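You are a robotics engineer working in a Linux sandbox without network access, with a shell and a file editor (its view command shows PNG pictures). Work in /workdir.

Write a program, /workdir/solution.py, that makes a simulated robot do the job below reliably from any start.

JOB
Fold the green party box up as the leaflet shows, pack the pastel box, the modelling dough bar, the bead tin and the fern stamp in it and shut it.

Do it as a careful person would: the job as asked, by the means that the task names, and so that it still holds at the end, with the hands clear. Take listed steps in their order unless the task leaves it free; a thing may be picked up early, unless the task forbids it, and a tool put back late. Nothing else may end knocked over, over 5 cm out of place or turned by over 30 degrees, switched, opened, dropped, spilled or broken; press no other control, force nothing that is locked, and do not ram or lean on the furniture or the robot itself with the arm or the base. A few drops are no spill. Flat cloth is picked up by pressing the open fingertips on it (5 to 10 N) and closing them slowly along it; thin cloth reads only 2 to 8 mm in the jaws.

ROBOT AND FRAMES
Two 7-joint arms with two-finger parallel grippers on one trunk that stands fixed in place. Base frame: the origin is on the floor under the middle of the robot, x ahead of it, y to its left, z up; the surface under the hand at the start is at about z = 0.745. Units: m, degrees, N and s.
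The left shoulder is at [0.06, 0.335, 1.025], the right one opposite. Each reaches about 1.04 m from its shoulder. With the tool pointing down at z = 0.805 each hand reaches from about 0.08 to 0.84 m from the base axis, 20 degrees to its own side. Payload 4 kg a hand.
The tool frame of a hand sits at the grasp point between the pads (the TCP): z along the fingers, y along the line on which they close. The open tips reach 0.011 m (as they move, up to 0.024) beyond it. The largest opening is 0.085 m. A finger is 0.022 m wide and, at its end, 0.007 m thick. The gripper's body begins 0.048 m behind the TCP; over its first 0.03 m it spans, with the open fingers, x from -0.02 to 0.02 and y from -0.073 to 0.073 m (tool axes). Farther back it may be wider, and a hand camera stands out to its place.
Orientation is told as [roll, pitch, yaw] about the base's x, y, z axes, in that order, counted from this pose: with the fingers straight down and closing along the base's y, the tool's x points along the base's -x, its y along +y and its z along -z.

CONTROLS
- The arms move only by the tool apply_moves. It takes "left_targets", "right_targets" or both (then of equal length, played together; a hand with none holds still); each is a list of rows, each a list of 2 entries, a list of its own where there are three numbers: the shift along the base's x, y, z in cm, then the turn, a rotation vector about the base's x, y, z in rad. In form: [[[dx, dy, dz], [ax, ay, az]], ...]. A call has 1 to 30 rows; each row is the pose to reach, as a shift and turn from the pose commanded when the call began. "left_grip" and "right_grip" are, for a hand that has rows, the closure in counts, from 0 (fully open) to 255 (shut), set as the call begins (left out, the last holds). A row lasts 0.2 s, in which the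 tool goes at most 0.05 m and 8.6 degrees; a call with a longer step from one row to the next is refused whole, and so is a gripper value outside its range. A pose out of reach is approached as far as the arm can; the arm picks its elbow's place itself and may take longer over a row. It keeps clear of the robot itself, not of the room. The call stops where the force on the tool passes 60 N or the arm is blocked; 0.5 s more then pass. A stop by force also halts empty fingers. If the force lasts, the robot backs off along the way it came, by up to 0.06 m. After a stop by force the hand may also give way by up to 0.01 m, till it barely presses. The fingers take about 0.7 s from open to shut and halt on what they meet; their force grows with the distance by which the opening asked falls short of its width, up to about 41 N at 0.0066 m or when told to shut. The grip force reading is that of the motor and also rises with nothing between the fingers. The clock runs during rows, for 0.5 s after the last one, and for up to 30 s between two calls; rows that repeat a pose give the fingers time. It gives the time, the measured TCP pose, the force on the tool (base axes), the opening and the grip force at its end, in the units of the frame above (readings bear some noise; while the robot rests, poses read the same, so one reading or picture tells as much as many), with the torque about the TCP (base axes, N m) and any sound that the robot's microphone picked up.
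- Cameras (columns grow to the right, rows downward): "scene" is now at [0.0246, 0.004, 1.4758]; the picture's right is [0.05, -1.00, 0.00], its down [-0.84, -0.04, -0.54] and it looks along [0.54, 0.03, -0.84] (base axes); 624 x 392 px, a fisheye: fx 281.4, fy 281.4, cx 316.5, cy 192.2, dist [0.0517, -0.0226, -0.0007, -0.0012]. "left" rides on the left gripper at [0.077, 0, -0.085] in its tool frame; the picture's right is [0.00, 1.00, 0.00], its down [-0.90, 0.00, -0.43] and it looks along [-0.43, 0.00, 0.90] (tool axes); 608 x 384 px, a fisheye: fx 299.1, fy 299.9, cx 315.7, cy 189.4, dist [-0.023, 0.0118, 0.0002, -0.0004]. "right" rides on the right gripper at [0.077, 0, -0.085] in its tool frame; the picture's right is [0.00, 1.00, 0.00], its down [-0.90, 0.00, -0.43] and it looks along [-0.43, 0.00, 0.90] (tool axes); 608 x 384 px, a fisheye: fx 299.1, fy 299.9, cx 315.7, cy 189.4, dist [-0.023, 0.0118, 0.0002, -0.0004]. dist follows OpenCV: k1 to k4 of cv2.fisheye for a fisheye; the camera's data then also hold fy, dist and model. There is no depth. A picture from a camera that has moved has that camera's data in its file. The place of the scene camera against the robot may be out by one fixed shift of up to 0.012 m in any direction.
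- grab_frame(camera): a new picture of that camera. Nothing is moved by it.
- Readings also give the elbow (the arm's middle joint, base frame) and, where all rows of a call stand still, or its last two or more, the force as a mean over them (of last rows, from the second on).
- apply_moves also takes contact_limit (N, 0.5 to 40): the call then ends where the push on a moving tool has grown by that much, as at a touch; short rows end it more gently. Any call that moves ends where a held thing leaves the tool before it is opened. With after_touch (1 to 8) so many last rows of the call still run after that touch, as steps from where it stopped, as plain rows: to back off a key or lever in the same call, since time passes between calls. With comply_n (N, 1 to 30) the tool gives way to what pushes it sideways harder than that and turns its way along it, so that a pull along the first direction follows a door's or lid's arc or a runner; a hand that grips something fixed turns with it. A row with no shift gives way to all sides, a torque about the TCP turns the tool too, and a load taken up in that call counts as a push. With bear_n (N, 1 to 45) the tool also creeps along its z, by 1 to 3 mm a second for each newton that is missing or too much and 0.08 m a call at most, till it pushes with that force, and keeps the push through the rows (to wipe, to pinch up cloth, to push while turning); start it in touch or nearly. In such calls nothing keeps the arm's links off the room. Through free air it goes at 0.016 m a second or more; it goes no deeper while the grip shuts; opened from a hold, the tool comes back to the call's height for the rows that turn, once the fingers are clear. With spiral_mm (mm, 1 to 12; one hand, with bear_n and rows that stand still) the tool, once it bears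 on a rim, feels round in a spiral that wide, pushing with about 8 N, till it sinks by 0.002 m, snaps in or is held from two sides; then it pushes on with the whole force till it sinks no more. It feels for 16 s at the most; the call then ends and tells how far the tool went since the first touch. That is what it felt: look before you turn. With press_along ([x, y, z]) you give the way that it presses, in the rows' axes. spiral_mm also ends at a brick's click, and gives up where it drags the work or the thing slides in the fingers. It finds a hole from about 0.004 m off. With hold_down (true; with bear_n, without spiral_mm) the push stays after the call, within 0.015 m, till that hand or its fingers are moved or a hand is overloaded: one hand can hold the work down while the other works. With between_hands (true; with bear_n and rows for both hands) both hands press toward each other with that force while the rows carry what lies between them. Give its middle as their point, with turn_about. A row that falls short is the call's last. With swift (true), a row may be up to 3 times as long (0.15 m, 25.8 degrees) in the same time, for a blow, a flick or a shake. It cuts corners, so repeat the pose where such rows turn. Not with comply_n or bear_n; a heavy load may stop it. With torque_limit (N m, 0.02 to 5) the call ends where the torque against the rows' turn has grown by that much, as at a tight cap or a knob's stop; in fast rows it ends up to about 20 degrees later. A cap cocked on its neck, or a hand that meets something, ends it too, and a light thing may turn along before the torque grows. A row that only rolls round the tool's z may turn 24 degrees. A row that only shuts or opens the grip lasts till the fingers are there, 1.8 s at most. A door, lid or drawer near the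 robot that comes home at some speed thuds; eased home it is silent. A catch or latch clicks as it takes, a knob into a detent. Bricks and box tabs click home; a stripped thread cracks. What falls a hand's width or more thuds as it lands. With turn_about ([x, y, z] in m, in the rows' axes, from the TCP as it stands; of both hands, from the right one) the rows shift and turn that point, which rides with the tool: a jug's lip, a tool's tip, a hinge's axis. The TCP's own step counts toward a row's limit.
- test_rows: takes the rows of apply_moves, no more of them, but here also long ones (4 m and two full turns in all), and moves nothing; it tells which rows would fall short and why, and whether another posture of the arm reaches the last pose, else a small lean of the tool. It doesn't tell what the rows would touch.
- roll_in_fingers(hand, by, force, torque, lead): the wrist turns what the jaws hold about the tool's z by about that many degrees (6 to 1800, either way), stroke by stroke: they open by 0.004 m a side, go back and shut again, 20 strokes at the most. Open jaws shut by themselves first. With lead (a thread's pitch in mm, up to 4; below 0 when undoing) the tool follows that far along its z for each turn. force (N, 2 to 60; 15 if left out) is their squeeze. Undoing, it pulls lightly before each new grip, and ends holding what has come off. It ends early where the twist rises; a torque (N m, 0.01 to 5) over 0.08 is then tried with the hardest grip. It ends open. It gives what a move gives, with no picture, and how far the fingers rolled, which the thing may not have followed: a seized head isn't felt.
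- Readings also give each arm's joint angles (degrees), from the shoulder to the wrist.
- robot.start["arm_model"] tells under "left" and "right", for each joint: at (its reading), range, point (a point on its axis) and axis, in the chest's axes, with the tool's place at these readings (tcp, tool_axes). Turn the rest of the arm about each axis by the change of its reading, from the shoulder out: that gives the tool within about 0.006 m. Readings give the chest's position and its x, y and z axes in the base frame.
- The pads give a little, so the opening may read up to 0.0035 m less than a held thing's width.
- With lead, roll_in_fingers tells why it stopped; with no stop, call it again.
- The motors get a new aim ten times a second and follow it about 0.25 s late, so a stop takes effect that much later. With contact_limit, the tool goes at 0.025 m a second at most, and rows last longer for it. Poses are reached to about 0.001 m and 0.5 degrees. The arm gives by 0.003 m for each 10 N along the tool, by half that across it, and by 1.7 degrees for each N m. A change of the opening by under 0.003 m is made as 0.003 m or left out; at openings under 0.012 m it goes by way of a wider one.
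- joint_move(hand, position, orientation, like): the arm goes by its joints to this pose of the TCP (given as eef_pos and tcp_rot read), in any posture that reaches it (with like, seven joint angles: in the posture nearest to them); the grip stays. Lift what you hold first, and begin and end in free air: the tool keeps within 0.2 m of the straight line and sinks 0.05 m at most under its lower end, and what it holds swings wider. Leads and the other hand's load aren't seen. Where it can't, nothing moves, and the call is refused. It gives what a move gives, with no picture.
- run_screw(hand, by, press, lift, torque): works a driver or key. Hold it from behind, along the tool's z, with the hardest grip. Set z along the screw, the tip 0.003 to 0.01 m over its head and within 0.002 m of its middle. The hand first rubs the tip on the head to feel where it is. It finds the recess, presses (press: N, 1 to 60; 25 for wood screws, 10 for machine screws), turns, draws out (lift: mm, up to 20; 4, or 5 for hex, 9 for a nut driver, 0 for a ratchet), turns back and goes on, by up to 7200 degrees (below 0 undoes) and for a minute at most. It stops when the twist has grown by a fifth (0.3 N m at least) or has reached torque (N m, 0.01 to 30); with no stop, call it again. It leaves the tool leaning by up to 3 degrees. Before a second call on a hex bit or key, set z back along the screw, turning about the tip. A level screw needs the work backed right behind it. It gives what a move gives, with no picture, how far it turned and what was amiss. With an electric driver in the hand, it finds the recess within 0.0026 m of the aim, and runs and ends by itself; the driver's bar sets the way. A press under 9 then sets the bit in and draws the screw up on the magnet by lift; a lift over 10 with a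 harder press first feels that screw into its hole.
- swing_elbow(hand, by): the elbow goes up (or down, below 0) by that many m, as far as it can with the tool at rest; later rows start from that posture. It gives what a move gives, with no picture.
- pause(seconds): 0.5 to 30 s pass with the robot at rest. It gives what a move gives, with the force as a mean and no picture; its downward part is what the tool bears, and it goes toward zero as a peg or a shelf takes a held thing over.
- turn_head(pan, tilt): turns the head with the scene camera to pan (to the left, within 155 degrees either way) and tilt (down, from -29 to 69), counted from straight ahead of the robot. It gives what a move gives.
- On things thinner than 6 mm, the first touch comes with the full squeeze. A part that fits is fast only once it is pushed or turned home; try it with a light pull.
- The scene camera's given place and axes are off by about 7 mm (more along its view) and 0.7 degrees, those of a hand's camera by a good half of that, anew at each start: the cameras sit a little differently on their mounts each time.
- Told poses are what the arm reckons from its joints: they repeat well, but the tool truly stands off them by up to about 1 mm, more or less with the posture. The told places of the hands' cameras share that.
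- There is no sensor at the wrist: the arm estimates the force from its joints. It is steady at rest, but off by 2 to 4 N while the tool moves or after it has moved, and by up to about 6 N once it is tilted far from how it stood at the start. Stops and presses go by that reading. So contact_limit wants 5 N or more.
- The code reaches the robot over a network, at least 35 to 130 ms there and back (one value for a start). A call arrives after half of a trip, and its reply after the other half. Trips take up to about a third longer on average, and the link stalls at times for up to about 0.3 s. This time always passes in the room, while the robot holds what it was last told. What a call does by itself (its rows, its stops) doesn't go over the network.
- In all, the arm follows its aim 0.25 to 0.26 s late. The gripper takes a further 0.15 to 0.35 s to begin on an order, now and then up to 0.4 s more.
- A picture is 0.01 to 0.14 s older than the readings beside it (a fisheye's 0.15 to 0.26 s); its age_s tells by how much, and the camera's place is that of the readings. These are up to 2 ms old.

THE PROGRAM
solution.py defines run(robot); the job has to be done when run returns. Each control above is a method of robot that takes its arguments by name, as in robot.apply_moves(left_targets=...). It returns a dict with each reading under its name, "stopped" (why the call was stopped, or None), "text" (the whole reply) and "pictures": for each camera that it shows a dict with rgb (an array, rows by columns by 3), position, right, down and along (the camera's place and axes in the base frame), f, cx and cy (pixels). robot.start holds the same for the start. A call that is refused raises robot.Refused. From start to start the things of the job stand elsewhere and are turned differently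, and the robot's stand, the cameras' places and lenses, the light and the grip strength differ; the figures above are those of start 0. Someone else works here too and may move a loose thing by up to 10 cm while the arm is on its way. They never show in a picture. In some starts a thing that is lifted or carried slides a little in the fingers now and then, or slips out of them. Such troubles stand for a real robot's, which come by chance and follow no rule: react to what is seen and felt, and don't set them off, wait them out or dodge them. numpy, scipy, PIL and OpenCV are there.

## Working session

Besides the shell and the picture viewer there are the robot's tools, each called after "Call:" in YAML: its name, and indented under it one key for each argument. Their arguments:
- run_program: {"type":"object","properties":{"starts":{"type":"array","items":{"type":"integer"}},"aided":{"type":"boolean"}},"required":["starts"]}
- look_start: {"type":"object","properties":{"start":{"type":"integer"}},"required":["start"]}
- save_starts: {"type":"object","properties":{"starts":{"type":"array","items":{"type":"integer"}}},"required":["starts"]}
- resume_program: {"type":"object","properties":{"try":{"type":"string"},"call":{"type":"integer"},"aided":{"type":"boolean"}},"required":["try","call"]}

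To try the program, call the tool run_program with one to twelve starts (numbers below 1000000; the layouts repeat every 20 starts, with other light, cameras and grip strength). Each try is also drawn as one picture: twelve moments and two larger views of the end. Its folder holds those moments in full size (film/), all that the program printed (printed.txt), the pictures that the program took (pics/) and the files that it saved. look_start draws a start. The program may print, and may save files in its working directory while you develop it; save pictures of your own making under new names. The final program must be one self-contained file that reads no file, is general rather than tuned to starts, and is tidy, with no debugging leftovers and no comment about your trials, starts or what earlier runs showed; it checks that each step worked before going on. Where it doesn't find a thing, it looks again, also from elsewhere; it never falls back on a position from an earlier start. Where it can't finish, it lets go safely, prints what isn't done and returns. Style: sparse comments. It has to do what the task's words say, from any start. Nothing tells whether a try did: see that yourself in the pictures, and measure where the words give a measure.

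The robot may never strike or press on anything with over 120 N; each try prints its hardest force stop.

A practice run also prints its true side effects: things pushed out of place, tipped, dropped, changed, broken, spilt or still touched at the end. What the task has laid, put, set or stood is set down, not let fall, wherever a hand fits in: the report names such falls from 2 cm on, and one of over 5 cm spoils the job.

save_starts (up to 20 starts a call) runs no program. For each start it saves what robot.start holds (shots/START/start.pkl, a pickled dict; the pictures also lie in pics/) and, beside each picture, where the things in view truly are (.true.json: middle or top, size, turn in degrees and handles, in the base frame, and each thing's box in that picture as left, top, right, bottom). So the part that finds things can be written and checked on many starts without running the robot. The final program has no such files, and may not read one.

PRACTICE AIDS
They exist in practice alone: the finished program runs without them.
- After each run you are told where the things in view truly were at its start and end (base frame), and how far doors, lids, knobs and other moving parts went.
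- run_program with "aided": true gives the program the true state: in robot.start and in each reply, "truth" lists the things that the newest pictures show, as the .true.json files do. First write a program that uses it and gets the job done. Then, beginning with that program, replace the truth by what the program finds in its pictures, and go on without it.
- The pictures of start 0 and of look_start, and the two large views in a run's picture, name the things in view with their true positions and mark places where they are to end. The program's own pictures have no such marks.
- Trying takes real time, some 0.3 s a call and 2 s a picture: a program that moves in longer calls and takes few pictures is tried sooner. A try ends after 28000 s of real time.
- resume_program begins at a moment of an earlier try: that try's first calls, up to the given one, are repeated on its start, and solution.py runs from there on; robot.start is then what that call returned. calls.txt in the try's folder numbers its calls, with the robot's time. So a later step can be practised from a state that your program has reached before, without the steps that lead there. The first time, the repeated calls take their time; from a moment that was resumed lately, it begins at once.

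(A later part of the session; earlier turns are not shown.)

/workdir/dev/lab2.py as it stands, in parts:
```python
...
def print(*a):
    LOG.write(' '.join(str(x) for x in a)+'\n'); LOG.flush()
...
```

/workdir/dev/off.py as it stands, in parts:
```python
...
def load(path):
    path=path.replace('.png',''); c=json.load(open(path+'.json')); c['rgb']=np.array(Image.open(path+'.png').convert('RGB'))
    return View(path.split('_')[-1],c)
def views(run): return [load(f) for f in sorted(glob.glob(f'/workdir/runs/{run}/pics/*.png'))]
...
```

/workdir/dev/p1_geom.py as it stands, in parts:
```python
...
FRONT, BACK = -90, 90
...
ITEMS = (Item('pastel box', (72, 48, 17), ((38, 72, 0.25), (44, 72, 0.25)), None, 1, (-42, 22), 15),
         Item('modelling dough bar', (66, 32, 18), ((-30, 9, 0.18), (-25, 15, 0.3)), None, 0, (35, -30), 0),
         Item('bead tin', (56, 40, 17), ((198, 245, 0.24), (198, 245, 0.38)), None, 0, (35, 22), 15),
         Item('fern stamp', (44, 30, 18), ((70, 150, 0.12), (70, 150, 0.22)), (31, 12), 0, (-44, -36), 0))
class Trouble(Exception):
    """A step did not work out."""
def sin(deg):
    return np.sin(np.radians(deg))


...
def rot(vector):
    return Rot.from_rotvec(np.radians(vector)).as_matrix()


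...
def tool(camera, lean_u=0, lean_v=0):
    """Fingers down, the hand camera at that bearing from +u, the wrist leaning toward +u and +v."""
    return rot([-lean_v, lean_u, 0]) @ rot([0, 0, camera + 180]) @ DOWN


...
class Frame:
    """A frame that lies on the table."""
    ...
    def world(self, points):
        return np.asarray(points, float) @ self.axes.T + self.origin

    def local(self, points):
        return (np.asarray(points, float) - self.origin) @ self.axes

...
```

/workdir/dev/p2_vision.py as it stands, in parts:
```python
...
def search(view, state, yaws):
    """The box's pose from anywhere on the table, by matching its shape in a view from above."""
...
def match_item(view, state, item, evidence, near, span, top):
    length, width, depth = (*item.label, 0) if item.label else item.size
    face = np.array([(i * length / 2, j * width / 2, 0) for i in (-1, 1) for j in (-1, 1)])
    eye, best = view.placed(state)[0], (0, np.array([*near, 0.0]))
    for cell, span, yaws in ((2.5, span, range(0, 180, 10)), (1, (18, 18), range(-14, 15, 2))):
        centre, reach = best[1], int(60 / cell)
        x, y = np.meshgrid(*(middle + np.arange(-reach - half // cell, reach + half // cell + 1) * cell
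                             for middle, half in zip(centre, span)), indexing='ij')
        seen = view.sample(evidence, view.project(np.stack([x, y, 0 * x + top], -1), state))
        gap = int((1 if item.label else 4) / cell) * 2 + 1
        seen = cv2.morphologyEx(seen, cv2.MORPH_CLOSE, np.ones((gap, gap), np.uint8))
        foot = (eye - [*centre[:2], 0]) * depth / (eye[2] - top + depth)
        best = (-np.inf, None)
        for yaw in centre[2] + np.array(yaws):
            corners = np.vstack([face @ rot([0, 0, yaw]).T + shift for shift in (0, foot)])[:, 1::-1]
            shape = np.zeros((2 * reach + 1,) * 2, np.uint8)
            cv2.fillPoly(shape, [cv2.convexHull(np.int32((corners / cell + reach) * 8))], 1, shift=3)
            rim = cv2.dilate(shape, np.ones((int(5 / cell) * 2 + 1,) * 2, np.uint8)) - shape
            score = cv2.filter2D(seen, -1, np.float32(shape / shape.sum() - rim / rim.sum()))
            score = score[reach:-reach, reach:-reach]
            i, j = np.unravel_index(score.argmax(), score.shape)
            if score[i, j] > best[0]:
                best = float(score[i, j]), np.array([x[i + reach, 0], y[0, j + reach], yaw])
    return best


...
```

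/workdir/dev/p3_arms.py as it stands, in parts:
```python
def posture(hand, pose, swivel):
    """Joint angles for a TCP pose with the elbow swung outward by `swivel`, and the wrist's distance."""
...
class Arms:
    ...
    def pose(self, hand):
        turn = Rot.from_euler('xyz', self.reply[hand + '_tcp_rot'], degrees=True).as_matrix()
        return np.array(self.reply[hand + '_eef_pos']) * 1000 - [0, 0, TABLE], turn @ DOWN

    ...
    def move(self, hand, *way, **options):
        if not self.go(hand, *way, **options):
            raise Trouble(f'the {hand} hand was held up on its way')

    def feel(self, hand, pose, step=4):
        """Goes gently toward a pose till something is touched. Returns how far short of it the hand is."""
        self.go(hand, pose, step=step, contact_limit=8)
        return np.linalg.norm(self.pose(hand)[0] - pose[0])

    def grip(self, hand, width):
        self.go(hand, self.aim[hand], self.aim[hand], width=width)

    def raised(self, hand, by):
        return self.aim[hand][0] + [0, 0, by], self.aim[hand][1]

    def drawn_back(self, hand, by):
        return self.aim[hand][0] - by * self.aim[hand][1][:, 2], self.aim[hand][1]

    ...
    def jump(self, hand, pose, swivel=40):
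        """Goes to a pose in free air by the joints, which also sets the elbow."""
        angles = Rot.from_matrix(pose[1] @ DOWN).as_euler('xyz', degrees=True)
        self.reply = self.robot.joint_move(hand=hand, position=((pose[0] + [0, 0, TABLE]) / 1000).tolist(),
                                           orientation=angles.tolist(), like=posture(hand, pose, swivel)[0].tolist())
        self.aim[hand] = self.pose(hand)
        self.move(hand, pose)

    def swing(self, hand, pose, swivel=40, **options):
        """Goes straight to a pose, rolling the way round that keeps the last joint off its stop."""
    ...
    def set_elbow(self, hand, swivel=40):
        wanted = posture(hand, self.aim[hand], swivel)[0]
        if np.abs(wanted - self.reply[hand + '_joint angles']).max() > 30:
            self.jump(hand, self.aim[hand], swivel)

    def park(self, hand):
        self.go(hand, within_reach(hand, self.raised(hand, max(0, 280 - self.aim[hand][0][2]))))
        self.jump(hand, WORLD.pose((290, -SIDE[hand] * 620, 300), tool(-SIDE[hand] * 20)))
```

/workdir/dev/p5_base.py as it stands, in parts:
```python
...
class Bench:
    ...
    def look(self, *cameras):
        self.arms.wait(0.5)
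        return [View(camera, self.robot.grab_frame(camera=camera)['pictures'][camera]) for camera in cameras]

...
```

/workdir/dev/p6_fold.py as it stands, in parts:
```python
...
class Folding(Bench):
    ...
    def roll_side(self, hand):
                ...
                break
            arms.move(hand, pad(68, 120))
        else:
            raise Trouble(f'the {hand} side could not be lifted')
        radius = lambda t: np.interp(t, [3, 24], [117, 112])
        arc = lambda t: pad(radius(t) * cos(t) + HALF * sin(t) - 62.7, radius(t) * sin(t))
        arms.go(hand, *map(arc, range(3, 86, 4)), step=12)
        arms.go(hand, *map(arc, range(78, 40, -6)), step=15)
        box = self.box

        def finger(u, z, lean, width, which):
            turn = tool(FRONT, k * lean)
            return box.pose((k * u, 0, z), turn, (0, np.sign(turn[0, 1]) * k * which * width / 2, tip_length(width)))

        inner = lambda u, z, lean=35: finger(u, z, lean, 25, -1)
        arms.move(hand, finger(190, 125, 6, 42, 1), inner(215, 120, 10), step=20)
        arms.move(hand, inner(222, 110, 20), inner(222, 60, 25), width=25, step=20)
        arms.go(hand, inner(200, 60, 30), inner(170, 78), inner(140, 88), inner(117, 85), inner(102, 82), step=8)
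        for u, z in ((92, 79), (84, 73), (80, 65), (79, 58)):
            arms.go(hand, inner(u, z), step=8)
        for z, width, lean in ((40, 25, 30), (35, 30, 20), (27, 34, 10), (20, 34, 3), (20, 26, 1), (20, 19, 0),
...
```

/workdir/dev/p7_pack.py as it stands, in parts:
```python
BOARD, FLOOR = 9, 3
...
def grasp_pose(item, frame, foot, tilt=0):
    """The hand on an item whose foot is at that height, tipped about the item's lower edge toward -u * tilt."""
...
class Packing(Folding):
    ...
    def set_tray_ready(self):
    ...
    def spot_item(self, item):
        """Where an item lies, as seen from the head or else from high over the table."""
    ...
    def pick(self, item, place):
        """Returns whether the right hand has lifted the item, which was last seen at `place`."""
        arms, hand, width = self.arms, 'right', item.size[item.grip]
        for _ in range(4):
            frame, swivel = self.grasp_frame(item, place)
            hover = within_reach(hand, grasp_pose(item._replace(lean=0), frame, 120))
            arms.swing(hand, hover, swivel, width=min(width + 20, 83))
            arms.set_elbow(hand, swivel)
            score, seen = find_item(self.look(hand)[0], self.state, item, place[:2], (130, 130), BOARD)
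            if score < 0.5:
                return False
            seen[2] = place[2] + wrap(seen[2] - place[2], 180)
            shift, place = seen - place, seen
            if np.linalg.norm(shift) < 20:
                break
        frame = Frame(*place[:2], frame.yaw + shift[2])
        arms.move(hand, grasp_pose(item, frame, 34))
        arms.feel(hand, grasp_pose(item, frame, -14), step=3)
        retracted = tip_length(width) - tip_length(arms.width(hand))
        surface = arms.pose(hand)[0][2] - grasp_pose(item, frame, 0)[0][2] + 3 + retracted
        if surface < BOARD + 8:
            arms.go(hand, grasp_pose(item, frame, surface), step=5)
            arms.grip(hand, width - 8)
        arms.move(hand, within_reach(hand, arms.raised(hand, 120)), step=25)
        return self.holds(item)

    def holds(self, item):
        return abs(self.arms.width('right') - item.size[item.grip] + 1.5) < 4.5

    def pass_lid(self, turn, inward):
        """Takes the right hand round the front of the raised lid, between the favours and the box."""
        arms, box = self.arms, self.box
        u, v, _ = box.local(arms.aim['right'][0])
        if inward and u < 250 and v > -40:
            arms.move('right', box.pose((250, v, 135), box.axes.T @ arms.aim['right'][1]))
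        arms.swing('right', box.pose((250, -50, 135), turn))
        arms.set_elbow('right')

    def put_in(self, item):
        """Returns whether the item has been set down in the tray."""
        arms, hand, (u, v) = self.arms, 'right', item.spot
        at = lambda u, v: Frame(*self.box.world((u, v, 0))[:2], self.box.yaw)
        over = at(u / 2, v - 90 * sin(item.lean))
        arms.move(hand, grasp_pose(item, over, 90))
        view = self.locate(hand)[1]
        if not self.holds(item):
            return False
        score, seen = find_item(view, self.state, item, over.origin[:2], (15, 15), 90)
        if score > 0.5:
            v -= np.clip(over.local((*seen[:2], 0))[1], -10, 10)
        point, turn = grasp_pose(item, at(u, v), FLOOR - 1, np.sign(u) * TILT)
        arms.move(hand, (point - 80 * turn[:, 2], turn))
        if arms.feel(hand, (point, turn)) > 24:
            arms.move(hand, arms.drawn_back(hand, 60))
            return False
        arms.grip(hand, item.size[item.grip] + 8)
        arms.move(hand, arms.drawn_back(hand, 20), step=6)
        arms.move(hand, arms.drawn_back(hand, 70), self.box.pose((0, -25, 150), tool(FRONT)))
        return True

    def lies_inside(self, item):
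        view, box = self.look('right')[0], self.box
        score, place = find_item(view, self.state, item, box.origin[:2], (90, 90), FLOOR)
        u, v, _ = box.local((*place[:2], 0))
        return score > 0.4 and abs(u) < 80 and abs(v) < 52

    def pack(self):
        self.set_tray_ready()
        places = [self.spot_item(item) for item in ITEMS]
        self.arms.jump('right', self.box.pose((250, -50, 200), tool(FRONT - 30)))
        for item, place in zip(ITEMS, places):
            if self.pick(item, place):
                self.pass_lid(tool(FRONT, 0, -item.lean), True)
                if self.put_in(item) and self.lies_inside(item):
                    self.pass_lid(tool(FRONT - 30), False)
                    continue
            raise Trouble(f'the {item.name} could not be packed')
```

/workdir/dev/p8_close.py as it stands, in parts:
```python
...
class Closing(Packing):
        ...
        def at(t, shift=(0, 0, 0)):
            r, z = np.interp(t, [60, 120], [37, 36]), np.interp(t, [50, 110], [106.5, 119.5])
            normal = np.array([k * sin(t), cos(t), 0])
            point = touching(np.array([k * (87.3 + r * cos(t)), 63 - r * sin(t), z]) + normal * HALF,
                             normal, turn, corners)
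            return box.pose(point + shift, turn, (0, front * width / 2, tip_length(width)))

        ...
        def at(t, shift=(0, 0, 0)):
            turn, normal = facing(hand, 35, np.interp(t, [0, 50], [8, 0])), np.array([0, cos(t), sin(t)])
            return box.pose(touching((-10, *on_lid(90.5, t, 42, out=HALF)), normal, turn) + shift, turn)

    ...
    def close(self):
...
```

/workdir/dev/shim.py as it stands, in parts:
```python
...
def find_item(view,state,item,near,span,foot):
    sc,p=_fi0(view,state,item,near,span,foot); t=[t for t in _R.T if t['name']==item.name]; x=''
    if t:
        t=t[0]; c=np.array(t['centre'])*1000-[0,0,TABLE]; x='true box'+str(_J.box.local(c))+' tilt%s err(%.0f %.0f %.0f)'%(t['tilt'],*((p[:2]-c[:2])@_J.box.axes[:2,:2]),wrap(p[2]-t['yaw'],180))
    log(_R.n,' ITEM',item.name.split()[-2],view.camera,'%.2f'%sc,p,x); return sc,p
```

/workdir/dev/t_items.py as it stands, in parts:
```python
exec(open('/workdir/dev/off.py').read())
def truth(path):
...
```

Call:
resume_program:
  try: "053_start19"
  call: 429
  aided: true

```text
start 19: the program ran to its end; ended at 859 s after 51 calls; force stops 0; side effects: none; picture: runs/055_start19/film.png
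truly, at the start (base frame, m): green party box middle [0.453, 0.192, 0.746], turned -84.0 degrees; pastel box middle [0.511, -0.138, 0.762], turned -13.0 degrees; green party box inside top [0.457, 0.193, 0.748], turned -84.0 degrees; modelling dough bar middle [0.599, -0.16, 0.763], turned -20.0 degrees; bead tin middle [0.483, -0.226, 0.762], turned -21.0 degrees; fern stamp middle [0.572, -0.252, 0.763], turned -10.0 degrees; green party box right back ear middle [0.555, 0.08, 0.746], turned to 0.0 degrees (shut 90.0, open 0.0); green party box back wall middle [0.543, 0.202, 0.746], turned to -0.0 degrees (shut 90.0, open 0.0); green party box right outer wall middle [0.467, 0.065, 0.746], turned to 0.0 degrees (shut 90.0, open 0.0); green party box right wall top middle [0.471, 0.032, 0.746], turned to 0.0 degrees (shut 90.0, open 0.0); green party box right lid wing middle [0.645, 0.104, 0.746], turned to 0.0 degrees (shut 90.0, open 0.0); green party box lid middle [0.632, 0.212, 0.746], turned to -0.0 degrees (shut 90.0, open 0.0); green party box right inner wall middle [0.474, 0.0, 0.746], turned to 0.0 degrees (shut 90.0, open 0.0); green party box right front ear middle [0.377, 0.061, 0.746], turned to -0.0 degrees (shut 90.0, open 0.0); green party box front wall middle [0.363, 0.182, 0.746], turned to 0.0 degrees (shut 90.0, open 0.0); green party box left back ear middle [0.528, 0.324, 0.746], turned to 0.0 degrees (shut 90.0, open 0.0)
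truly, at the end (base frame, m): green party box middle [0.424, 0.171, 0.746], turned -90.0 degrees; pastel box middle [0.441, 0.212, 0.756], turned 1.0 degrees; green party box inside top [0.428, 0.171, 0.748], turned -90.0 degrees; modelling dough bar middle [0.598, -0.159, 0.763], turned -20.0 degrees; bead tin middle [0.487, -0.227, 0.762], turned -20.0 degrees; fern stamp middle [0.572, -0.252, 0.763], turned -10.0 degrees; party favours board middle [0.537, -0.202, 0.749], turned -16.0 degrees; green party box right lid wing middle [0.487, 0.062, 0.867], turned to 0.4 degrees (shut 90.0, open 0.0); green party box right wall top middle [0.424, 0.076, 0.806], turned to 85.6 degrees (shut 90.0, open 0.0); green party box right back ear middle [0.459, 0.076, 0.775], turned to 89.5 degrees (shut 90.0, open 0.0); green party box right outer wall middle [0.424, 0.073, 0.776], turned to 89.5 degrees (shut 90.0, open 0.0); green party box right inner wall middle [0.424, 0.08, 0.777], turned to 93.7 degrees (shut 90.0, open 0.0); green party box right front ear middle [0.39, 0.076, 0.775], turned to 89.5 degrees (shut 90.0, open 0.0); green party box lid middle [0.487, 0.171, 0.865], turned to 0.3 degrees (shut 90.0, open 0.0); green party box tuck flap middle [0.487, 0.171, 0.951], turned to 0.8 degrees (shut 90.0, open 0.0); green party box back wall middle [0.486, 0.171, 0.776], turned to 89.3 degrees (shut 90.0, open 0.0)
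truly, parts that move: green party box right back ear turns from 90 (shut) to 0 (open) degrees: 0 at the start, 0 to 89.5 on the way, 89.5 at the end; green party box back wall turns from 90 (shut) to 0 (open) degrees: -0 at the start, -0 to 89.3 on the way, 89.3 at the end; green party box right outer wall turns from 90 (shut) to 0 (open) degrees: 0 at the start, 0 to 89.5 on the way, 89.5 at the end; green party box right wall top turns from 90 (shut) to 0 (open) degrees: 0 at the start, 0 to 85.6 on the way, 85.6 at the end; green party box right lid wing turns from 90 (shut) to 0 (open) degrees: 0 at the start, 0 to 0.4 on the way, 0.4 at the end; green party box lid turns from 90 (shut) to 0 (open) degrees: -0 at the start, -0 to 0.3 on the way, 0.3 at the end; green party box right inner wall turns from 90 (shut) to 0 (open) degrees: 0 at the start, 0 to 93.7 on the way, 93.7 at the end; green party box right front ear turns from 90 (shut) to 0 (open) degrees: -0 at the start, -0 to 89.5 on the way, 89.5 at the end
```

```bash
cd /workdir; grep -E "^    |STOP" runs/055_start19/log.txt | cut -c1-160
```

```text
    grip [ 1.1  0.1 11.9] tilt 0 w 65.9 ff 31.6 t 768.9
    up [ 1.2 -0.  11.6] tilt 0 w 65.9 ff 31.5 t 769.9
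    wait [ 1.9 -0.3 11.5] tilt 0 w 65.9 ff 31.2 t 773.6
    wait [ 1.9 -0.3 11.5] tilt 0 w 65.9 ff 31.2 t 777.2
    wait [ 1.9 -0.3 11.5] tilt 0 w 65.9 ff 31.0 t 780.8
    moved [ 1.8 -0.3 12.1] tilt 0 w 65.9 ff 31.0 t 782.7
    moved [ 1.4  0.1 11.7] tilt 0 w 65.9 ff 31.6 t 784.7
    moved [ 2.1 -0.3 11.3] tilt 0 w 65.9 ff 30.9 t 786.5
    moved [ 2.2 -0.1 12. ] tilt 0 w 65.9 ff 31.5 t 788.4
    moved [ 1.9 -0.5 11.9] tilt 0 w 65.9 ff 31.3 t 790.3
    grip [ 0.9 -0.7 12.1] tilt 0 w 65.9 ff 31.3 t 801.1
    up [ 0.9 -0.1 12.7] tilt 0 w 65.9 ff 31.7 t 802.0
    wait [ 0.5 -0.4 12.2] tilt 0 w 65.9 ff 31.5 t 805.6
    wait [ 0.5 -0.4 12.2] tilt 0 w 65.9 ff 32.0 t 809.2
    wait [ 0.5 -0.4 12.2] tilt 0 w 65.9 ff 31.5 t 812.9
    moved [ 1.   0.5 12. ] tilt 0 w 65.9 ff 31.7 t 814.8
    moved [ 0.1 -0.1 12.5] tilt 0 w 65.9 ff 30.5 t 816.6
    moved [ 1.2 -0.1 11.9] tilt 0 w 65.9 ff 31.2 t 818.4
    moved [ 0.6  0.1 12.2] tilt 0 w 65.9 ff 31.1 t 820.3
    moved [ 0.3 -0.2 11.8] tilt 0 w 65.9 ff 31.5 t 822.1
    grip [ 0.2 -0.2 16.6] tilt 0 w 56.0 ff 31.7 t 834.6
    up [ 0.4  0.1 17.5] tilt 0 w 56.0 ff 31.4 t 835.4
    wait [ 0.3  0.3 17.4] tilt 0 w 56.0 ff 31.7 t 839.0
    wait [ 0.3  0.3 17.4] tilt 0 w 56.0 ff 31.6 t 842.7
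    wait [ 0.3  0.3 17.4] tilt 0 w 56.0 ff 31.8 t 846.3
    moved [ 0.2  0.4 16.7] tilt 0 w 56.0 ff 31.0 t 848.1
    moved [-0.3 -0.2 17.4] tilt 0 w 56.0 ff 31.3 t 850.0
    moved [ 0.3 -0.1 17.1] tilt 0 w 56.0 ff 32.2 t 852.0
    moved [-0.4  0.3 17.4] tilt 0 w 56.0 ff 31.7 t 853.8
    moved [-0.2 -0.  16.8] tilt 0 w 56.0 ff 31.8 t 855.6
```

```bash
cd /workdir; python3 - <<'E'
p='/workdir/dev/p7_pack.py'; s=open(p).read()
a=s.index("    def pass_lid"); b=s.index("    def put_in")
s=s[:a]+'''    def to_gate(self, turn, height):
        """Takes the right hand round the raised lid to a point beside the tray."""
        arms, box = self.arms, self.box
        point, now = arms.aim['right']
        u, v, z = box.local(point + 24 * now[:, 2])
        if u < 250 and v > 30:
            arms.move('right', box.pose((250, v, z), box.axes.T @ now))
        arms.swing('right', box.pose((250, -20, height), turn))
        arms.set_elbow('right')

'''+s[b:]
s=s.replace("arms.raised(hand, 120)), step=25)","arms.raised(hand, 55)), step=20)")
s=s.replace("over = at(u / 2, v - 90 * sin(item.lean))","over = at(0.7 * u, v - 78 * sin(item.lean))").replace("grasp_pose(item, over, 90)","grasp_pose(item, over, 78)").replace("(15, 15), 90)","(15, 15), 78)").replace("point - 80 * turn[:, 2]","point - 72 * turn[:, 2]")
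s=s.replace("""        if arms.feel(hand, (point, turn)) > 24:
            arms.move(hand, arms.drawn_back(hand, 60))
            return False
        arms.grip(hand, item.size[item.grip] + 8)
        arms.move(hand, arms.drawn_back(hand, 20), step=6)
        arms.move(hand, arms.drawn_back(hand, 70), self.box.pose((0, -25, 150), tool(FRONT)))
        return True
""","""        if arms.feel(hand, (point, turn)) > 24 and self.holds(item):
            raise Trouble(f'there is no room for the {item.name}')
        arms.grip(hand, item.size[item.grip] + 8)
        arms.move(hand, arms.drawn_back(hand, 20), step=6)
        arms.move(hand, arms.drawn_back(hand, 70))
""")
s=s.replace('''        """Returns whether the item has been set down in the tray."""
''','').replace("""        if not self.holds(item):
            return False
""","""        if not self.holds(item):
            return
""")
s=s.replace("""        view, box = self.look('right')[0], self.box
        score, place = find_item(view, self.state, item, box.origin[:2], (90, 90), FLOOR)
""","""        box = self.box
        self.arms.move('right', box.pose((0, -15, 150), tool(FRONT)), width=85)
        score, place = find_item(self.look('right')[0], self.state, item, box.origin[:2], (90, 90), FLOOR)
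        self.to_gate(tool(FRONT - 30), 140)
""")
s=s[:s.index("    def pack(self)")]+'''    def pack_item(self, item, place):
        for _ in range(5):
            if self.pick(item, place):
                self.to_gate(tool(FRONT, 0, -item.lean), 84)
                if self.holds(item):
                    self.put_in(item)
                    if self.lies_inside(item):
                        return
            self.arms.park('right')
            place = self.spot_item(item)
            self.arms.jump('right', self.box.pose((250, -20, 200), tool(FRONT - 30)))
        raise Trouble(f'the {item.name} could not be packed')

    def pack(self):
        self.set_tray_ready()
        places = [self.spot_item(item) for item in ITEMS]
        self.arms.jump('right', self.box.pose((250, -20, 200), tool(FRONT - 30)))
        for item, place in zip(ITEMS, places):
            self.pack_item(item, place)
'''
open(p,'w').write(s)
E
cat > dev/x.py <<'E'
def STEP(self):
    self.edge=274
    places={1:(600,-158.5,156),2:(486.5,-227,160),3:(575,-251,-12)}
    for i,place in places.items(): self.pack_item(ITEMS[i],np.array(place,float))
    self.close()
E
./R 053_start19 429 dev/x.py
```

```text
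1314 solution.py
```

Call:
resume_program:
  try: "053_start19"
  call: 429
  aided: true

```text
start 19: the program ran to its end; ended at 1032 s after 148 calls; force stops 0; side effects: none; picture: runs/056_start19/film.png
truly, at the start (base frame, m): green party box middle [0.453, 0.192, 0.746], turned -84.0 degrees; pastel box middle [0.511, -0.138, 0.762], turned -13.0 degrees; green party box inside top [0.457, 0.193, 0.748], turned -84.0 degrees; modelling dough bar middle [0.599, -0.16, 0.763], turned -20.0 degrees; bead tin middle [0.483, -0.226, 0.762], turned -21.0 degrees; fern stamp middle [0.572, -0.252, 0.763], turned -10.0 degrees; green party box right back ear middle [0.555, 0.08, 0.746], turned to 0.0 degrees (shut 90.0, open 0.0); green party box back wall middle [0.543, 0.202, 0.746], turned to -0.0 degrees (shut 90.0, open 0.0); green party box right outer wall middle [0.467, 0.065, 0.746], turned to 0.0 degrees (shut 90.0, open 0.0); green party box right wall top middle [0.471, 0.032, 0.746], turned to 0.0 degrees (shut 90.0, open 0.0); green party box right lid wing middle [0.645, 0.104, 0.746], turned to 0.0 degrees (shut 90.0, open 0.0); green party box lid middle [0.632, 0.212, 0.746], turned to -0.0 degrees (shut 90.0, open 0.0); green party box right inner wall middle [0.474, 0.0, 0.746], turned to 0.0 degrees (shut 90.0, open 0.0); green party box right front ear middle [0.377, 0.061, 0.746], turned to -0.0 degrees (shut 90.0, open 0.0); green party box front wall middle [0.363, 0.182, 0.746], turned to 0.0 degrees (shut 90.0, open 0.0); green party box left back ear middle [0.528, 0.324, 0.746], turned to 0.0 degrees (shut 90.0, open 0.0)
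truly, at the end (base frame, m): green party box middle [0.426, 0.167, 0.746], turned -90.0 degrees; pastel box middle [0.442, 0.208, 0.756], turned 1.0 degrees; green party box inside top [0.43, 0.167, 0.748], turned -90.0 degrees; modelling dough bar middle [0.397, 0.133, 0.757], turned 91.0 degrees; bead tin middle [0.448, 0.134, 0.756], turned 91.0 degrees; fern stamp middle [0.39, 0.207, 0.757], turned -88.0 degrees
truly, parts that move: green party box right back ear turns from 90 (shut) to 0 (open) degrees: 0 at the start, 0 to 89.5 on the way, 89.5 at the end; green party box back wall turns from 90 (shut) to 0 (open) degrees: -0 at the start, -0 to 91.3 on the way, 91.1 at the end; green party box right outer wall turns from 90 (shut) to 0 (open) degrees: 0 at the start, 0 to 89.5 on the way, 89.5 at the end; green party box right wall top turns from 90 (shut) to 0 (open) degrees: 0 at the start, 0 to 85.6 on the way, 85.6 at the end; green party box right lid wing turns from 90 (shut) to 0 (open) degrees: 0 at the start, 0 to 172 on the way, 98.1 at the end; green party box lid turns from 90 (shut) to 0 (open) degrees: -0 at the start, -4.7 to 91.1 on the way, 91.1 at the end; green party box right inner wall turns from 90 (shut) to 0 (open) degrees: 0 at the start, 0 to 93.7 on the way, 93.7 at the end; green party box right front ear turns from 90 (shut) to 0 (open) degrees: -0 at the start, -0 to 89.5 on the way, 89.5 at the end
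```

```bash
cd /workdir; ./V 056_start19 | cut -c1-170 | grep -v -E "pick R|to_gate R"
```

```text
432 ITEM dough right 0.93 [ 597.5 -160. 160. ] true box[332.9 171.8 18. ] tilt0 err(-0 -1 0)
434 . R (333 170 9) F(-0 -1 2) w83 touch
435 . R (334 170 18) F(-1 -1 -0) w83 
436 pack_item>pick>grip R (333 170 12) F(-1 -1 1) w66 
439 pack_item>put_in R (25 -30 80) F(1 -1 -0) w66 lt=95
442 LOCATE right 0.93 [424.5 171.4 -89.7] d(0,-0,-0.3) sd [0.1 0.4 0.1] lid=2 rbe=86 |
442 ITEM dough right 0.73 [393.4 145.2 84. ] true box[ 24.3 -30.6 87. ] tilt0 err(2 -1 -6)
443 pack_item>put_in R (22 -28 81) F(-0 -0 0) w66 d(0,-0,-0.3)
444 . R (34 -28 11) F(-1 -0 3) w66 li=84 lo=90
445 pack_item>put_in>grip R (33 -28 13) F(0 -1 1) w75 
446 pack_item>put_in R (30 -29 33) F(-1 -0 -1) w75 
447 . R (18 -28 102) F(1 -1 1) w75 
448 pack_item>lies_inside R (1 -15 162) F(-0 0 -1) w85 
450 ITEM dough right 0.85 [395.5 136.4 90. ] true box[ 34.3 -29.6 12. ] tilt0 err(1 0 0)
454 ITEM bead right 0.88 [ 482.5 -226.5 160. ] true box[397.8 56.3 17. ] tilt0 err(0 -1 1)
456 . R (397 57 12) F(-1 -1 3) w76 touch
457 . R (397 56 21) F(1 -1 0) w76 
458 pack_item>pick>grip R (398 55 15) F(1 -0 0) w56 
461 pack_item>put_in R (25 1 83) F(0 -0 -1) w56 
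464 LOCATE right 0.91 [425.1 171.5 -89.7] d(1,-1,-0.3) sd [0.1 0.4 0.1] lid=0 |
464 ITEM bead right 0.74 [426.9 143.4 88. ] true box[25.5 0.7 85. ] tilt0 err(3 1 -2)
465 pack_item>put_in R (22 2 82) F(-1 -1 -1) w56 d(1,-1,-0.3)
466 . R (33 21 14) F(-0 -2 1) w56 
467 pack_item>put_in>grip R (33 21 15) F(-1 -1 1) w65 
468 pack_item>put_in R (30 15 34) F(-1 -1 -2) w65 
469 . R (18 -3 101) F(0 -1 -1) w65 
470 pack_item>lies_inside R (0 -16 163) F(-0 1 1) w85 
472 ITEM bead right 0.86 [447.1 138. 90. ] true box[32.6 20.7 11. ] tilt0 err(1 1 -1)
479 ITEM fern right 0.78 [ 572.5 -252. -12. ] true box[424.4 144.3 18. ] tilt0 err(0 0 -2)
481 . R (425 145 10) F(-1 -1 2) w64 touch
482 . R (424 145 16) F(-0 0 -2) w64 
483 pack_item>pick>grip R (424 145 13) F(-0 0 -2) w44 
489 pack_item>put_in R (-31 -36 80) F(0 0 0) w44 lfe=90
492 LOCATE right 0.95 [424.8 172.1 -89.6] d(1,-1,-0.4) sd [0.1 0.4 0.1] lid=1 rbe=86 rfe=86 |
492 ITEM fern right 0.73 [388.9 199.1 90. ] true box[-29.1 -33.7 86. ] tilt0 err(2 -2 0)
493 pack_item>put_in R (-31 -36 80) F(-0 -0 -1) w44 d(1,-1,-0.4)
494 . R (-41 -36 24) F(1 0 0) w44 touch
495 pack_item>put_in>grip R (-40 -36 26) F(1 1 -0) w52 
496 pack_item>put_in R (-37 -37 45) F(-0 0 -0) w52 
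497 . R (-25 -37 113) F(-0 0 0) w52 
498 pack_item>lies_inside R (1 -16 162) F(-1 0 0) w85 
500 ITEM fern right 0.77 [388.8 209.6 90. ] true box[-39.1 -35.6 12. ] tilt0 err(1 -0 -1)
510 LOCATE left 0.95 [424.1 171.8 -90. ] d(1,-0,0.0) sd [0.2 0.2 0.2] lid=1 rbe=86 |
511 pinch_front L (-49 -62 71) F(-1 -2 2) w24 d(1,-0,0.0)
512 . L (-35 -62 37) F(-1 -2 2) w24 
513 pinch_front>grip L (-35 -62 36) F(-1 -1 1) w3 d(1,-1,0.0)
514 L (-35 -62 36) F(-2 -4 26) w3 
515 fold_wing R (120 116 107) F(-0 1 -1) w60 
516 . R (57 61 123) F(1 2 -1) w60 rw=139
517 fold_wing>grip R (54 61 121) F(1 1 1) w30 L=-5 rw=149
518 . R (53 61 120) F(-0 2 1) w8 d(1,-0,0.0) L=0 rw=172
520 release_wing>grip R (58 61 124) F(-1 1 -0) w64 rw=133
521 release_wing R (165 50 153) F(-2 1 -1) w64 rw=98
522 release_front L (-35 -63 36) F(-1 -2 2) w3 d(1,-2,0.0)
523 release_front>grip L (-35 -63 36) F(-1 -2 2) w24 
524 release_front L (-73 -63 130) F(1 0 -1) w24 
527 R (132 -89 186) F(-1 -0 1) w64 sw-4 n425 q[53, 17, 15, 112, -33, 42, 73]
530 LOCATE right 0.93 [421.9 170.8 -89.6] d(-0,0,-0.4) sd [0.2 0.2 0.2] lid=1 rbe=85 rw=100 |
531 pinch_front R (49 -63 70) F(-1 0 0) w24 d(-0,0,-0.4) sw-4 n457 q[53, 36, 8, 106, -43, 29, 79]
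532 . R (35 -62 36) F(-1 0 1) w24 sw-2 n462 q[52, 40, 4, 105, -45, 25, 81]
533 pinch_front>grip R (34 -62 35) F(-1 -0 1) w3 d(-0,-1,0.0) sw-2 n462 q[52, 40, 4, 105, -45, 25, 81]
534 R (34 -62 35) F(3 -3 15) w3 d(-1,-1,0.0) sw-2 n461 q[51, 40, 4, 105, -45, 24, 82]
535 fold_wing L (-120 116 107) F(-1 -1 2) w60 
536 . L (-57 61 123) F(-3 -1 1) w60 d(-0,0,-0.4) lw=138
537 fold_wing>grip L (-54 61 121) F(-2 -3 2) w30 L=-5 lw=148
538 . L (-53 61 121) F(-1 -1 2) w8 L=0 lw=172
539 release_front R (35 -62 35) F(-2 1 -0) w3 d(1,-1,-0.0) sw-1 n461 q[51, 40, 4, 105, -45, 24, 82]
540 release_front>grip R (35 -62 36) F(-1 1 -1) w24 d(1,1,0.7) sw-2 n461 q[51, 40, 4, 105, -45, 25, 82]
541 release_front R (73 -62 130) F(0 1 -0) w24 sw-5 n456 q[53, 28, 12, 106, -37, 37, 75]
542 fold_flap R (-11 88 219) F(0 1 1) w0 sw-6 n628 q[38, 44, 10, 65, -45, 67, 76]
543 . R (-10 22 180) F(-0 3 7) w0 d(1,0,-0.0) T=102 sw-4 n528 q[44, 34, 8, 90, -50, 43, 86]
544 . R (-10 42 248) F(-0 1 -1) w0 d(1,2,0.7) T=52 sw-6 n574 q[45, 32, 12, 80, -44, 55, 76]
545 release_wing>grip L (-59 61 124) F(-1 -1 1) w64 d(2,3,-0.0) lw=130
546 release_wing L (-165 50 154) F(1 -0 -1) w64 d(2,4,-0.4) lw=103
551 LOCATE 0.92 [426.1 170.2 -89.8] d(1,-0,-0.2) sd [0.6 0.5 0.4] lid=1 flap=50 lw=104 rbe=85 rw=100 |
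556 press L (-98 -8 60) F(-6 -5 28) w73 d(1,-0,-0.2)
559 LOCATE right 0.91 [426.1 170.1 -89.5] d(1,-0,-0.5) sd [0.5 0.4 0.2] lid=2 flap=53 lw=105 rbe=85 rw=100 |
560 tuck_lid R (-0 60 213) F(-1 1 1) w45 d(1,-0,-0.5) sw-10 n608 q[48, 38, 16, 70, -35, 61, 68]
562 . R (-1 -34 81) F(-0 -1 0) w46 d(1,-0,-0.1) L=67 T=110 sw-25 n483 q[93, 44, 38, 101, -7, 19, 31]
563 . R (0 -39 75) F(0 3 2) w62 T=103 sw-25 n481 q[93, 45, 38, 102, -7, 18, 30]
564 . R (-1 -52 52) F(0 2 6) w62 L=91 T=88 sw-13 n509 q[75, 43, 21, 95, -12, 28, 40]
565 . R (-1 -49 78) F(-0 0 -2) w62 sw-13 n516 q[75, 41, 21, 94, -11, 32, 40]
566 . R (-1 -49 178) F(-1 -0 0) w62 sw-14 n546 q[78, 33, 25, 87, -9, 46, 39]
567 STOP stopped in row 4 (left hand): the held thing left the tool; the commanded pose is now the measured one w 0.07 0.0 [0.3, 0.1, 0.9]
.568 L (-95 -8 75) F(1 -2 -1) w70 d(3,-0,-0.1)
.569 L (-94 -8 174) F(0 -1 0) w70 
573 park R (-0 -48 262) F(-0 1 -1) w62 sw-13 n584 q[77, 29, 26, 77, -6, 59, 38]
577 LOCATE 1.00 [425.9 168.3 -89.7] d(1,0,-0.3) sd [0.5 0.6 0.4] rbe=86 rfe=86 |
```

View /workdir/runs/056_start19/film.png

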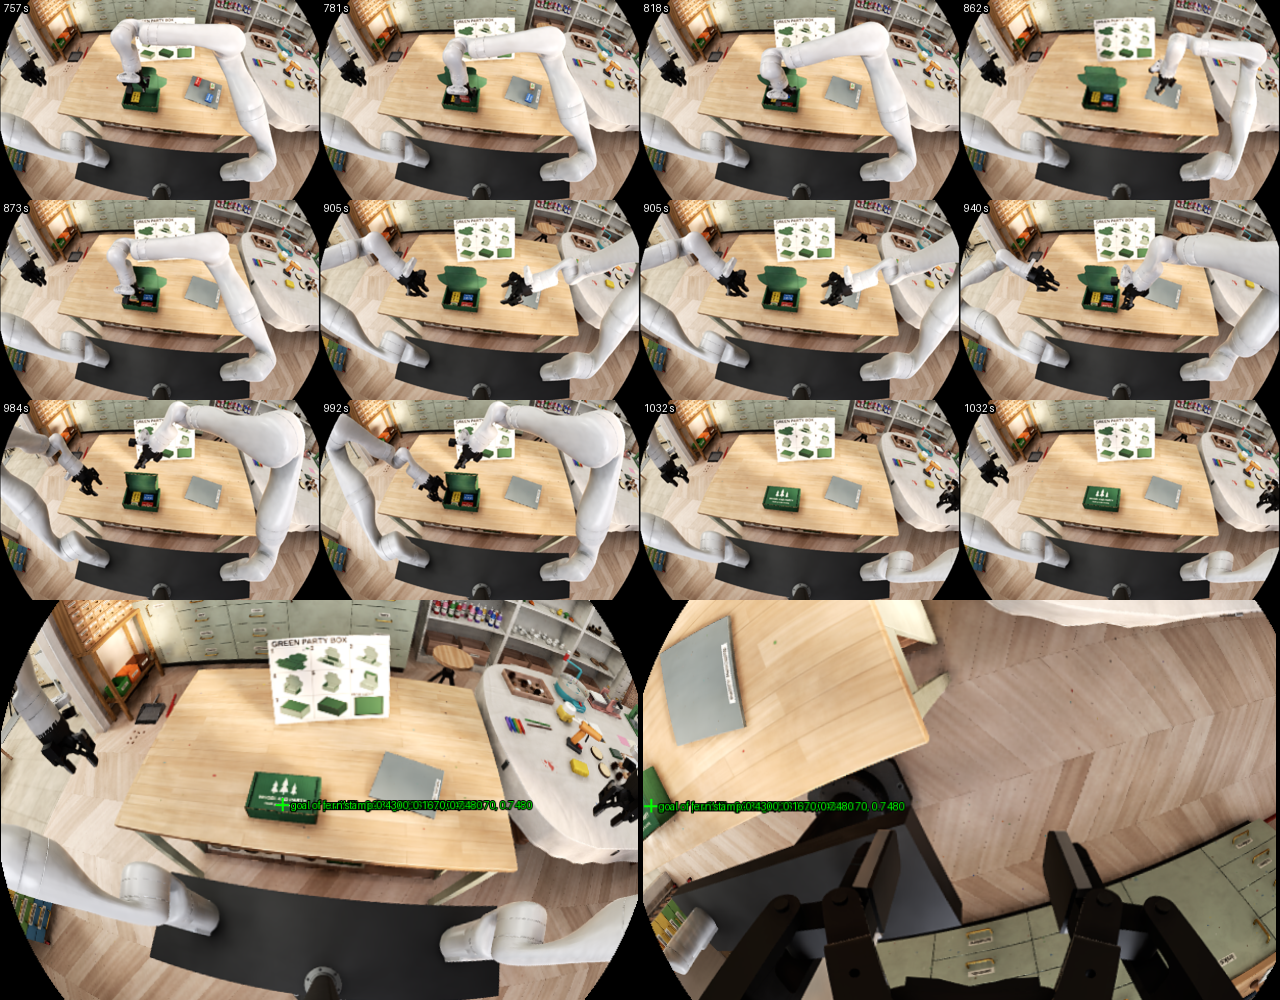

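```bash
cd /workdir
python3 - <<'E'
p='/workdir/dev/p2_vision.py'; s=open(p).read()
s=s.replace("""        foot = (eye - [*centre[:2], 0]) * depth / (eye[2] - top + depth)
""","""        sunk = depth / (eye[2] - top + depth)
""").replace("""            corners = np.vstack([face @ rot([0, 0, yaw]).T + shift for shift in (0, foot)])[:, 1::-1]
""","""            corners = (face @ rot([0, 0, yaw]).T)[:, :2]
            corners = np.vstack([corners, corners + sunk * (eye[:2] - centre[:2] - corners)])[:, ::-1]
""")
open(p,'w').write(s)
E
python3 - <<'E'
exec(open('/workdir/dev/off.py').read())
S=pickle.load(open('/workdir/runs/053_start19/states.pkl','rb')); st=S[421]
V=[v for v in views('053_start19') if v.camera=='right']; B=Frame(st['x'],st['y'],st['yaw'])
sc,p=find_item(V[1],st,ITEMS[0],B.world((-20,0,0))[:2],(15,15),90); print(sc,B.local((*p[:2],0)),p[2],'true -20.1 -3.2 (+1,-1)')
V=[v for v in views('056_start19') if v.camera=='right']
for i,v,c,t in ((1,V[1],(25,-30),'24.3 -30.6'),(2,V[4],(25,1),'25.5 .7'),(3,V[7],(-31,-36),'-29.1 -33.7')):
    sc,p=find_item(v,st,ITEMS[i],B.world((*c,0))[:2],(15,15),78); print(sc,B.local((*p[:2],0)),p[2],t)
E
cat > dev/t_reach.py <<'E'
exec(open('/workdir/dev/off.py').read())
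import re,collections
def ops(run,keep):
    G=collections.OrderedDict()
    for w,h,way,_ in pickle.load(open(f'/workdir/runs/{run}/poses.pkl','rb')):
        w=re.sub('DEV>|STEP>|>grip|>bite|>press|>feel','',w)
        if re.search('park|jump|viewpoint|lay_blank|set_tray|pick|to_gate',w) or not re.search(keep,w): continue
        G.setdefault((w.split('>')[-1] if 'aside' not in w else w,h),[]).extend(way)
    return G
def table(G,places,sw=40):
    print(' '*34,*['%-17s'%str(p).replace(' ','') for p in places])
    for (w,h),way in G.items():
        out=[]
        for pl in places:
            F=Frame(*pl); Q=[posture(h,F.pose(p,R,(0,0,0)),sw) for p,R in way[::2]+way[-1:]]; q=np.array([a for a,_ in Q]); d=np.array([b for _,b in Q])
            f=[]
            if d.max()>715: f.append('far%.0f'%d.max())
            if d.min()<270: f.append('near%.0f'%d.min())
            if np.abs(q[:,6]).max()>155: f.append('q7:%.0f'%np.abs(q[:,6]).max())
            if q[:,5].max()>108: f.append('q6:%.0f'%q[:,5].max())
            if q[:,5].min()<15: f.append('sing%.0f'%q[:,5].min())
            out.append('%-17s'%','.join(f))
        if any(o.strip() for o in out): print('%-32s'%w[-32:],h[0].upper(),*out)
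E
python3 - <<'E'
exec(open('/workdir/dev/t_reach.py').read())
G=ops('050_start19','.')
table(G,[(450,200,-87),(410,260,-98),(410,260,-85),(450,300,-80),(420,340,-75),(510,200,-87),(510,260,-100)])
G=ops('056_start19','.')
table(G,[(426,172,-90),(380,220,-95),(466,156,-90),(440,130,-90),(440,210,-90)],25)
E
```

```text
0.7656453251838684 [-20.   -2.5   0. ] 0.0 true -20.1 -3.2 (+1,-1)
0.8099486231803894 [ 24. -34.   0.] 94.0 24.3 -30.6
0.8164788484573364 [27.5 -4.5  0. ] 88.0 25.5 .7
0.7168898582458496 [-27.5 -36.    0. ] 90.0 -29.1 -33.7
                                   (450,200,-87)     (410,260,-98)     (410,260,-85)     (450,300,-80)     (420,340,-75)     (510,200,-87)     (510,260,-100)   
crease_back                      R                                                       far739            far758                              far740           
raise_back>hold_side_panel>aside R                   q7:157                                                                                                     
hold_side_panel                  R                   q7:168                                                                                                     
raise_back                       L far716,q6:113                                         q6:111                              far773,q6:134     far759,q6:127    
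fold_ears>aside                  L                   q7:173            q7:162            q7:161            q7:164                              q7:174           
fold_ear                         L q7:179,sing13     near267,q7:179    near236,q7:180,sing13 q7:180            near245,q7:179,sing15 q7:179            q7:180           
hold_side_panel>aside            L                   q7:171            q7:157            q7:156            q7:160                              q7:172           
fold_ears>aside                  R                   q7:157                                                                                                     
fold_ear                         R sing12            sing11            sing12                                                                  sing13           
roll_side>aside                  L                   q7:176            q7:163            q7:163            q7:166            q7:155            q7:179           
roll_side                        L q7:178            q7:178            q7:179            q7:179            q7:179            q7:178            q7:178           
hold_base>aside                  L q7:158            q7:174            q7:171            q7:170            q7:174            q7:157            q7:174           
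aside                            L q7:158            q7:174            q7:172            q7:170            q7:175            q7:158            q7:174           
                                   (426,172,-90)     (380,220,-95)     (466,156,-90)     (440,130,-90)     (440,210,-90)    
aside                            R                   q7:161,sing10                                                          
fold_wing                        R                   q7:169                                                                 
release_wing                     R                   q7:164                                                                 
```

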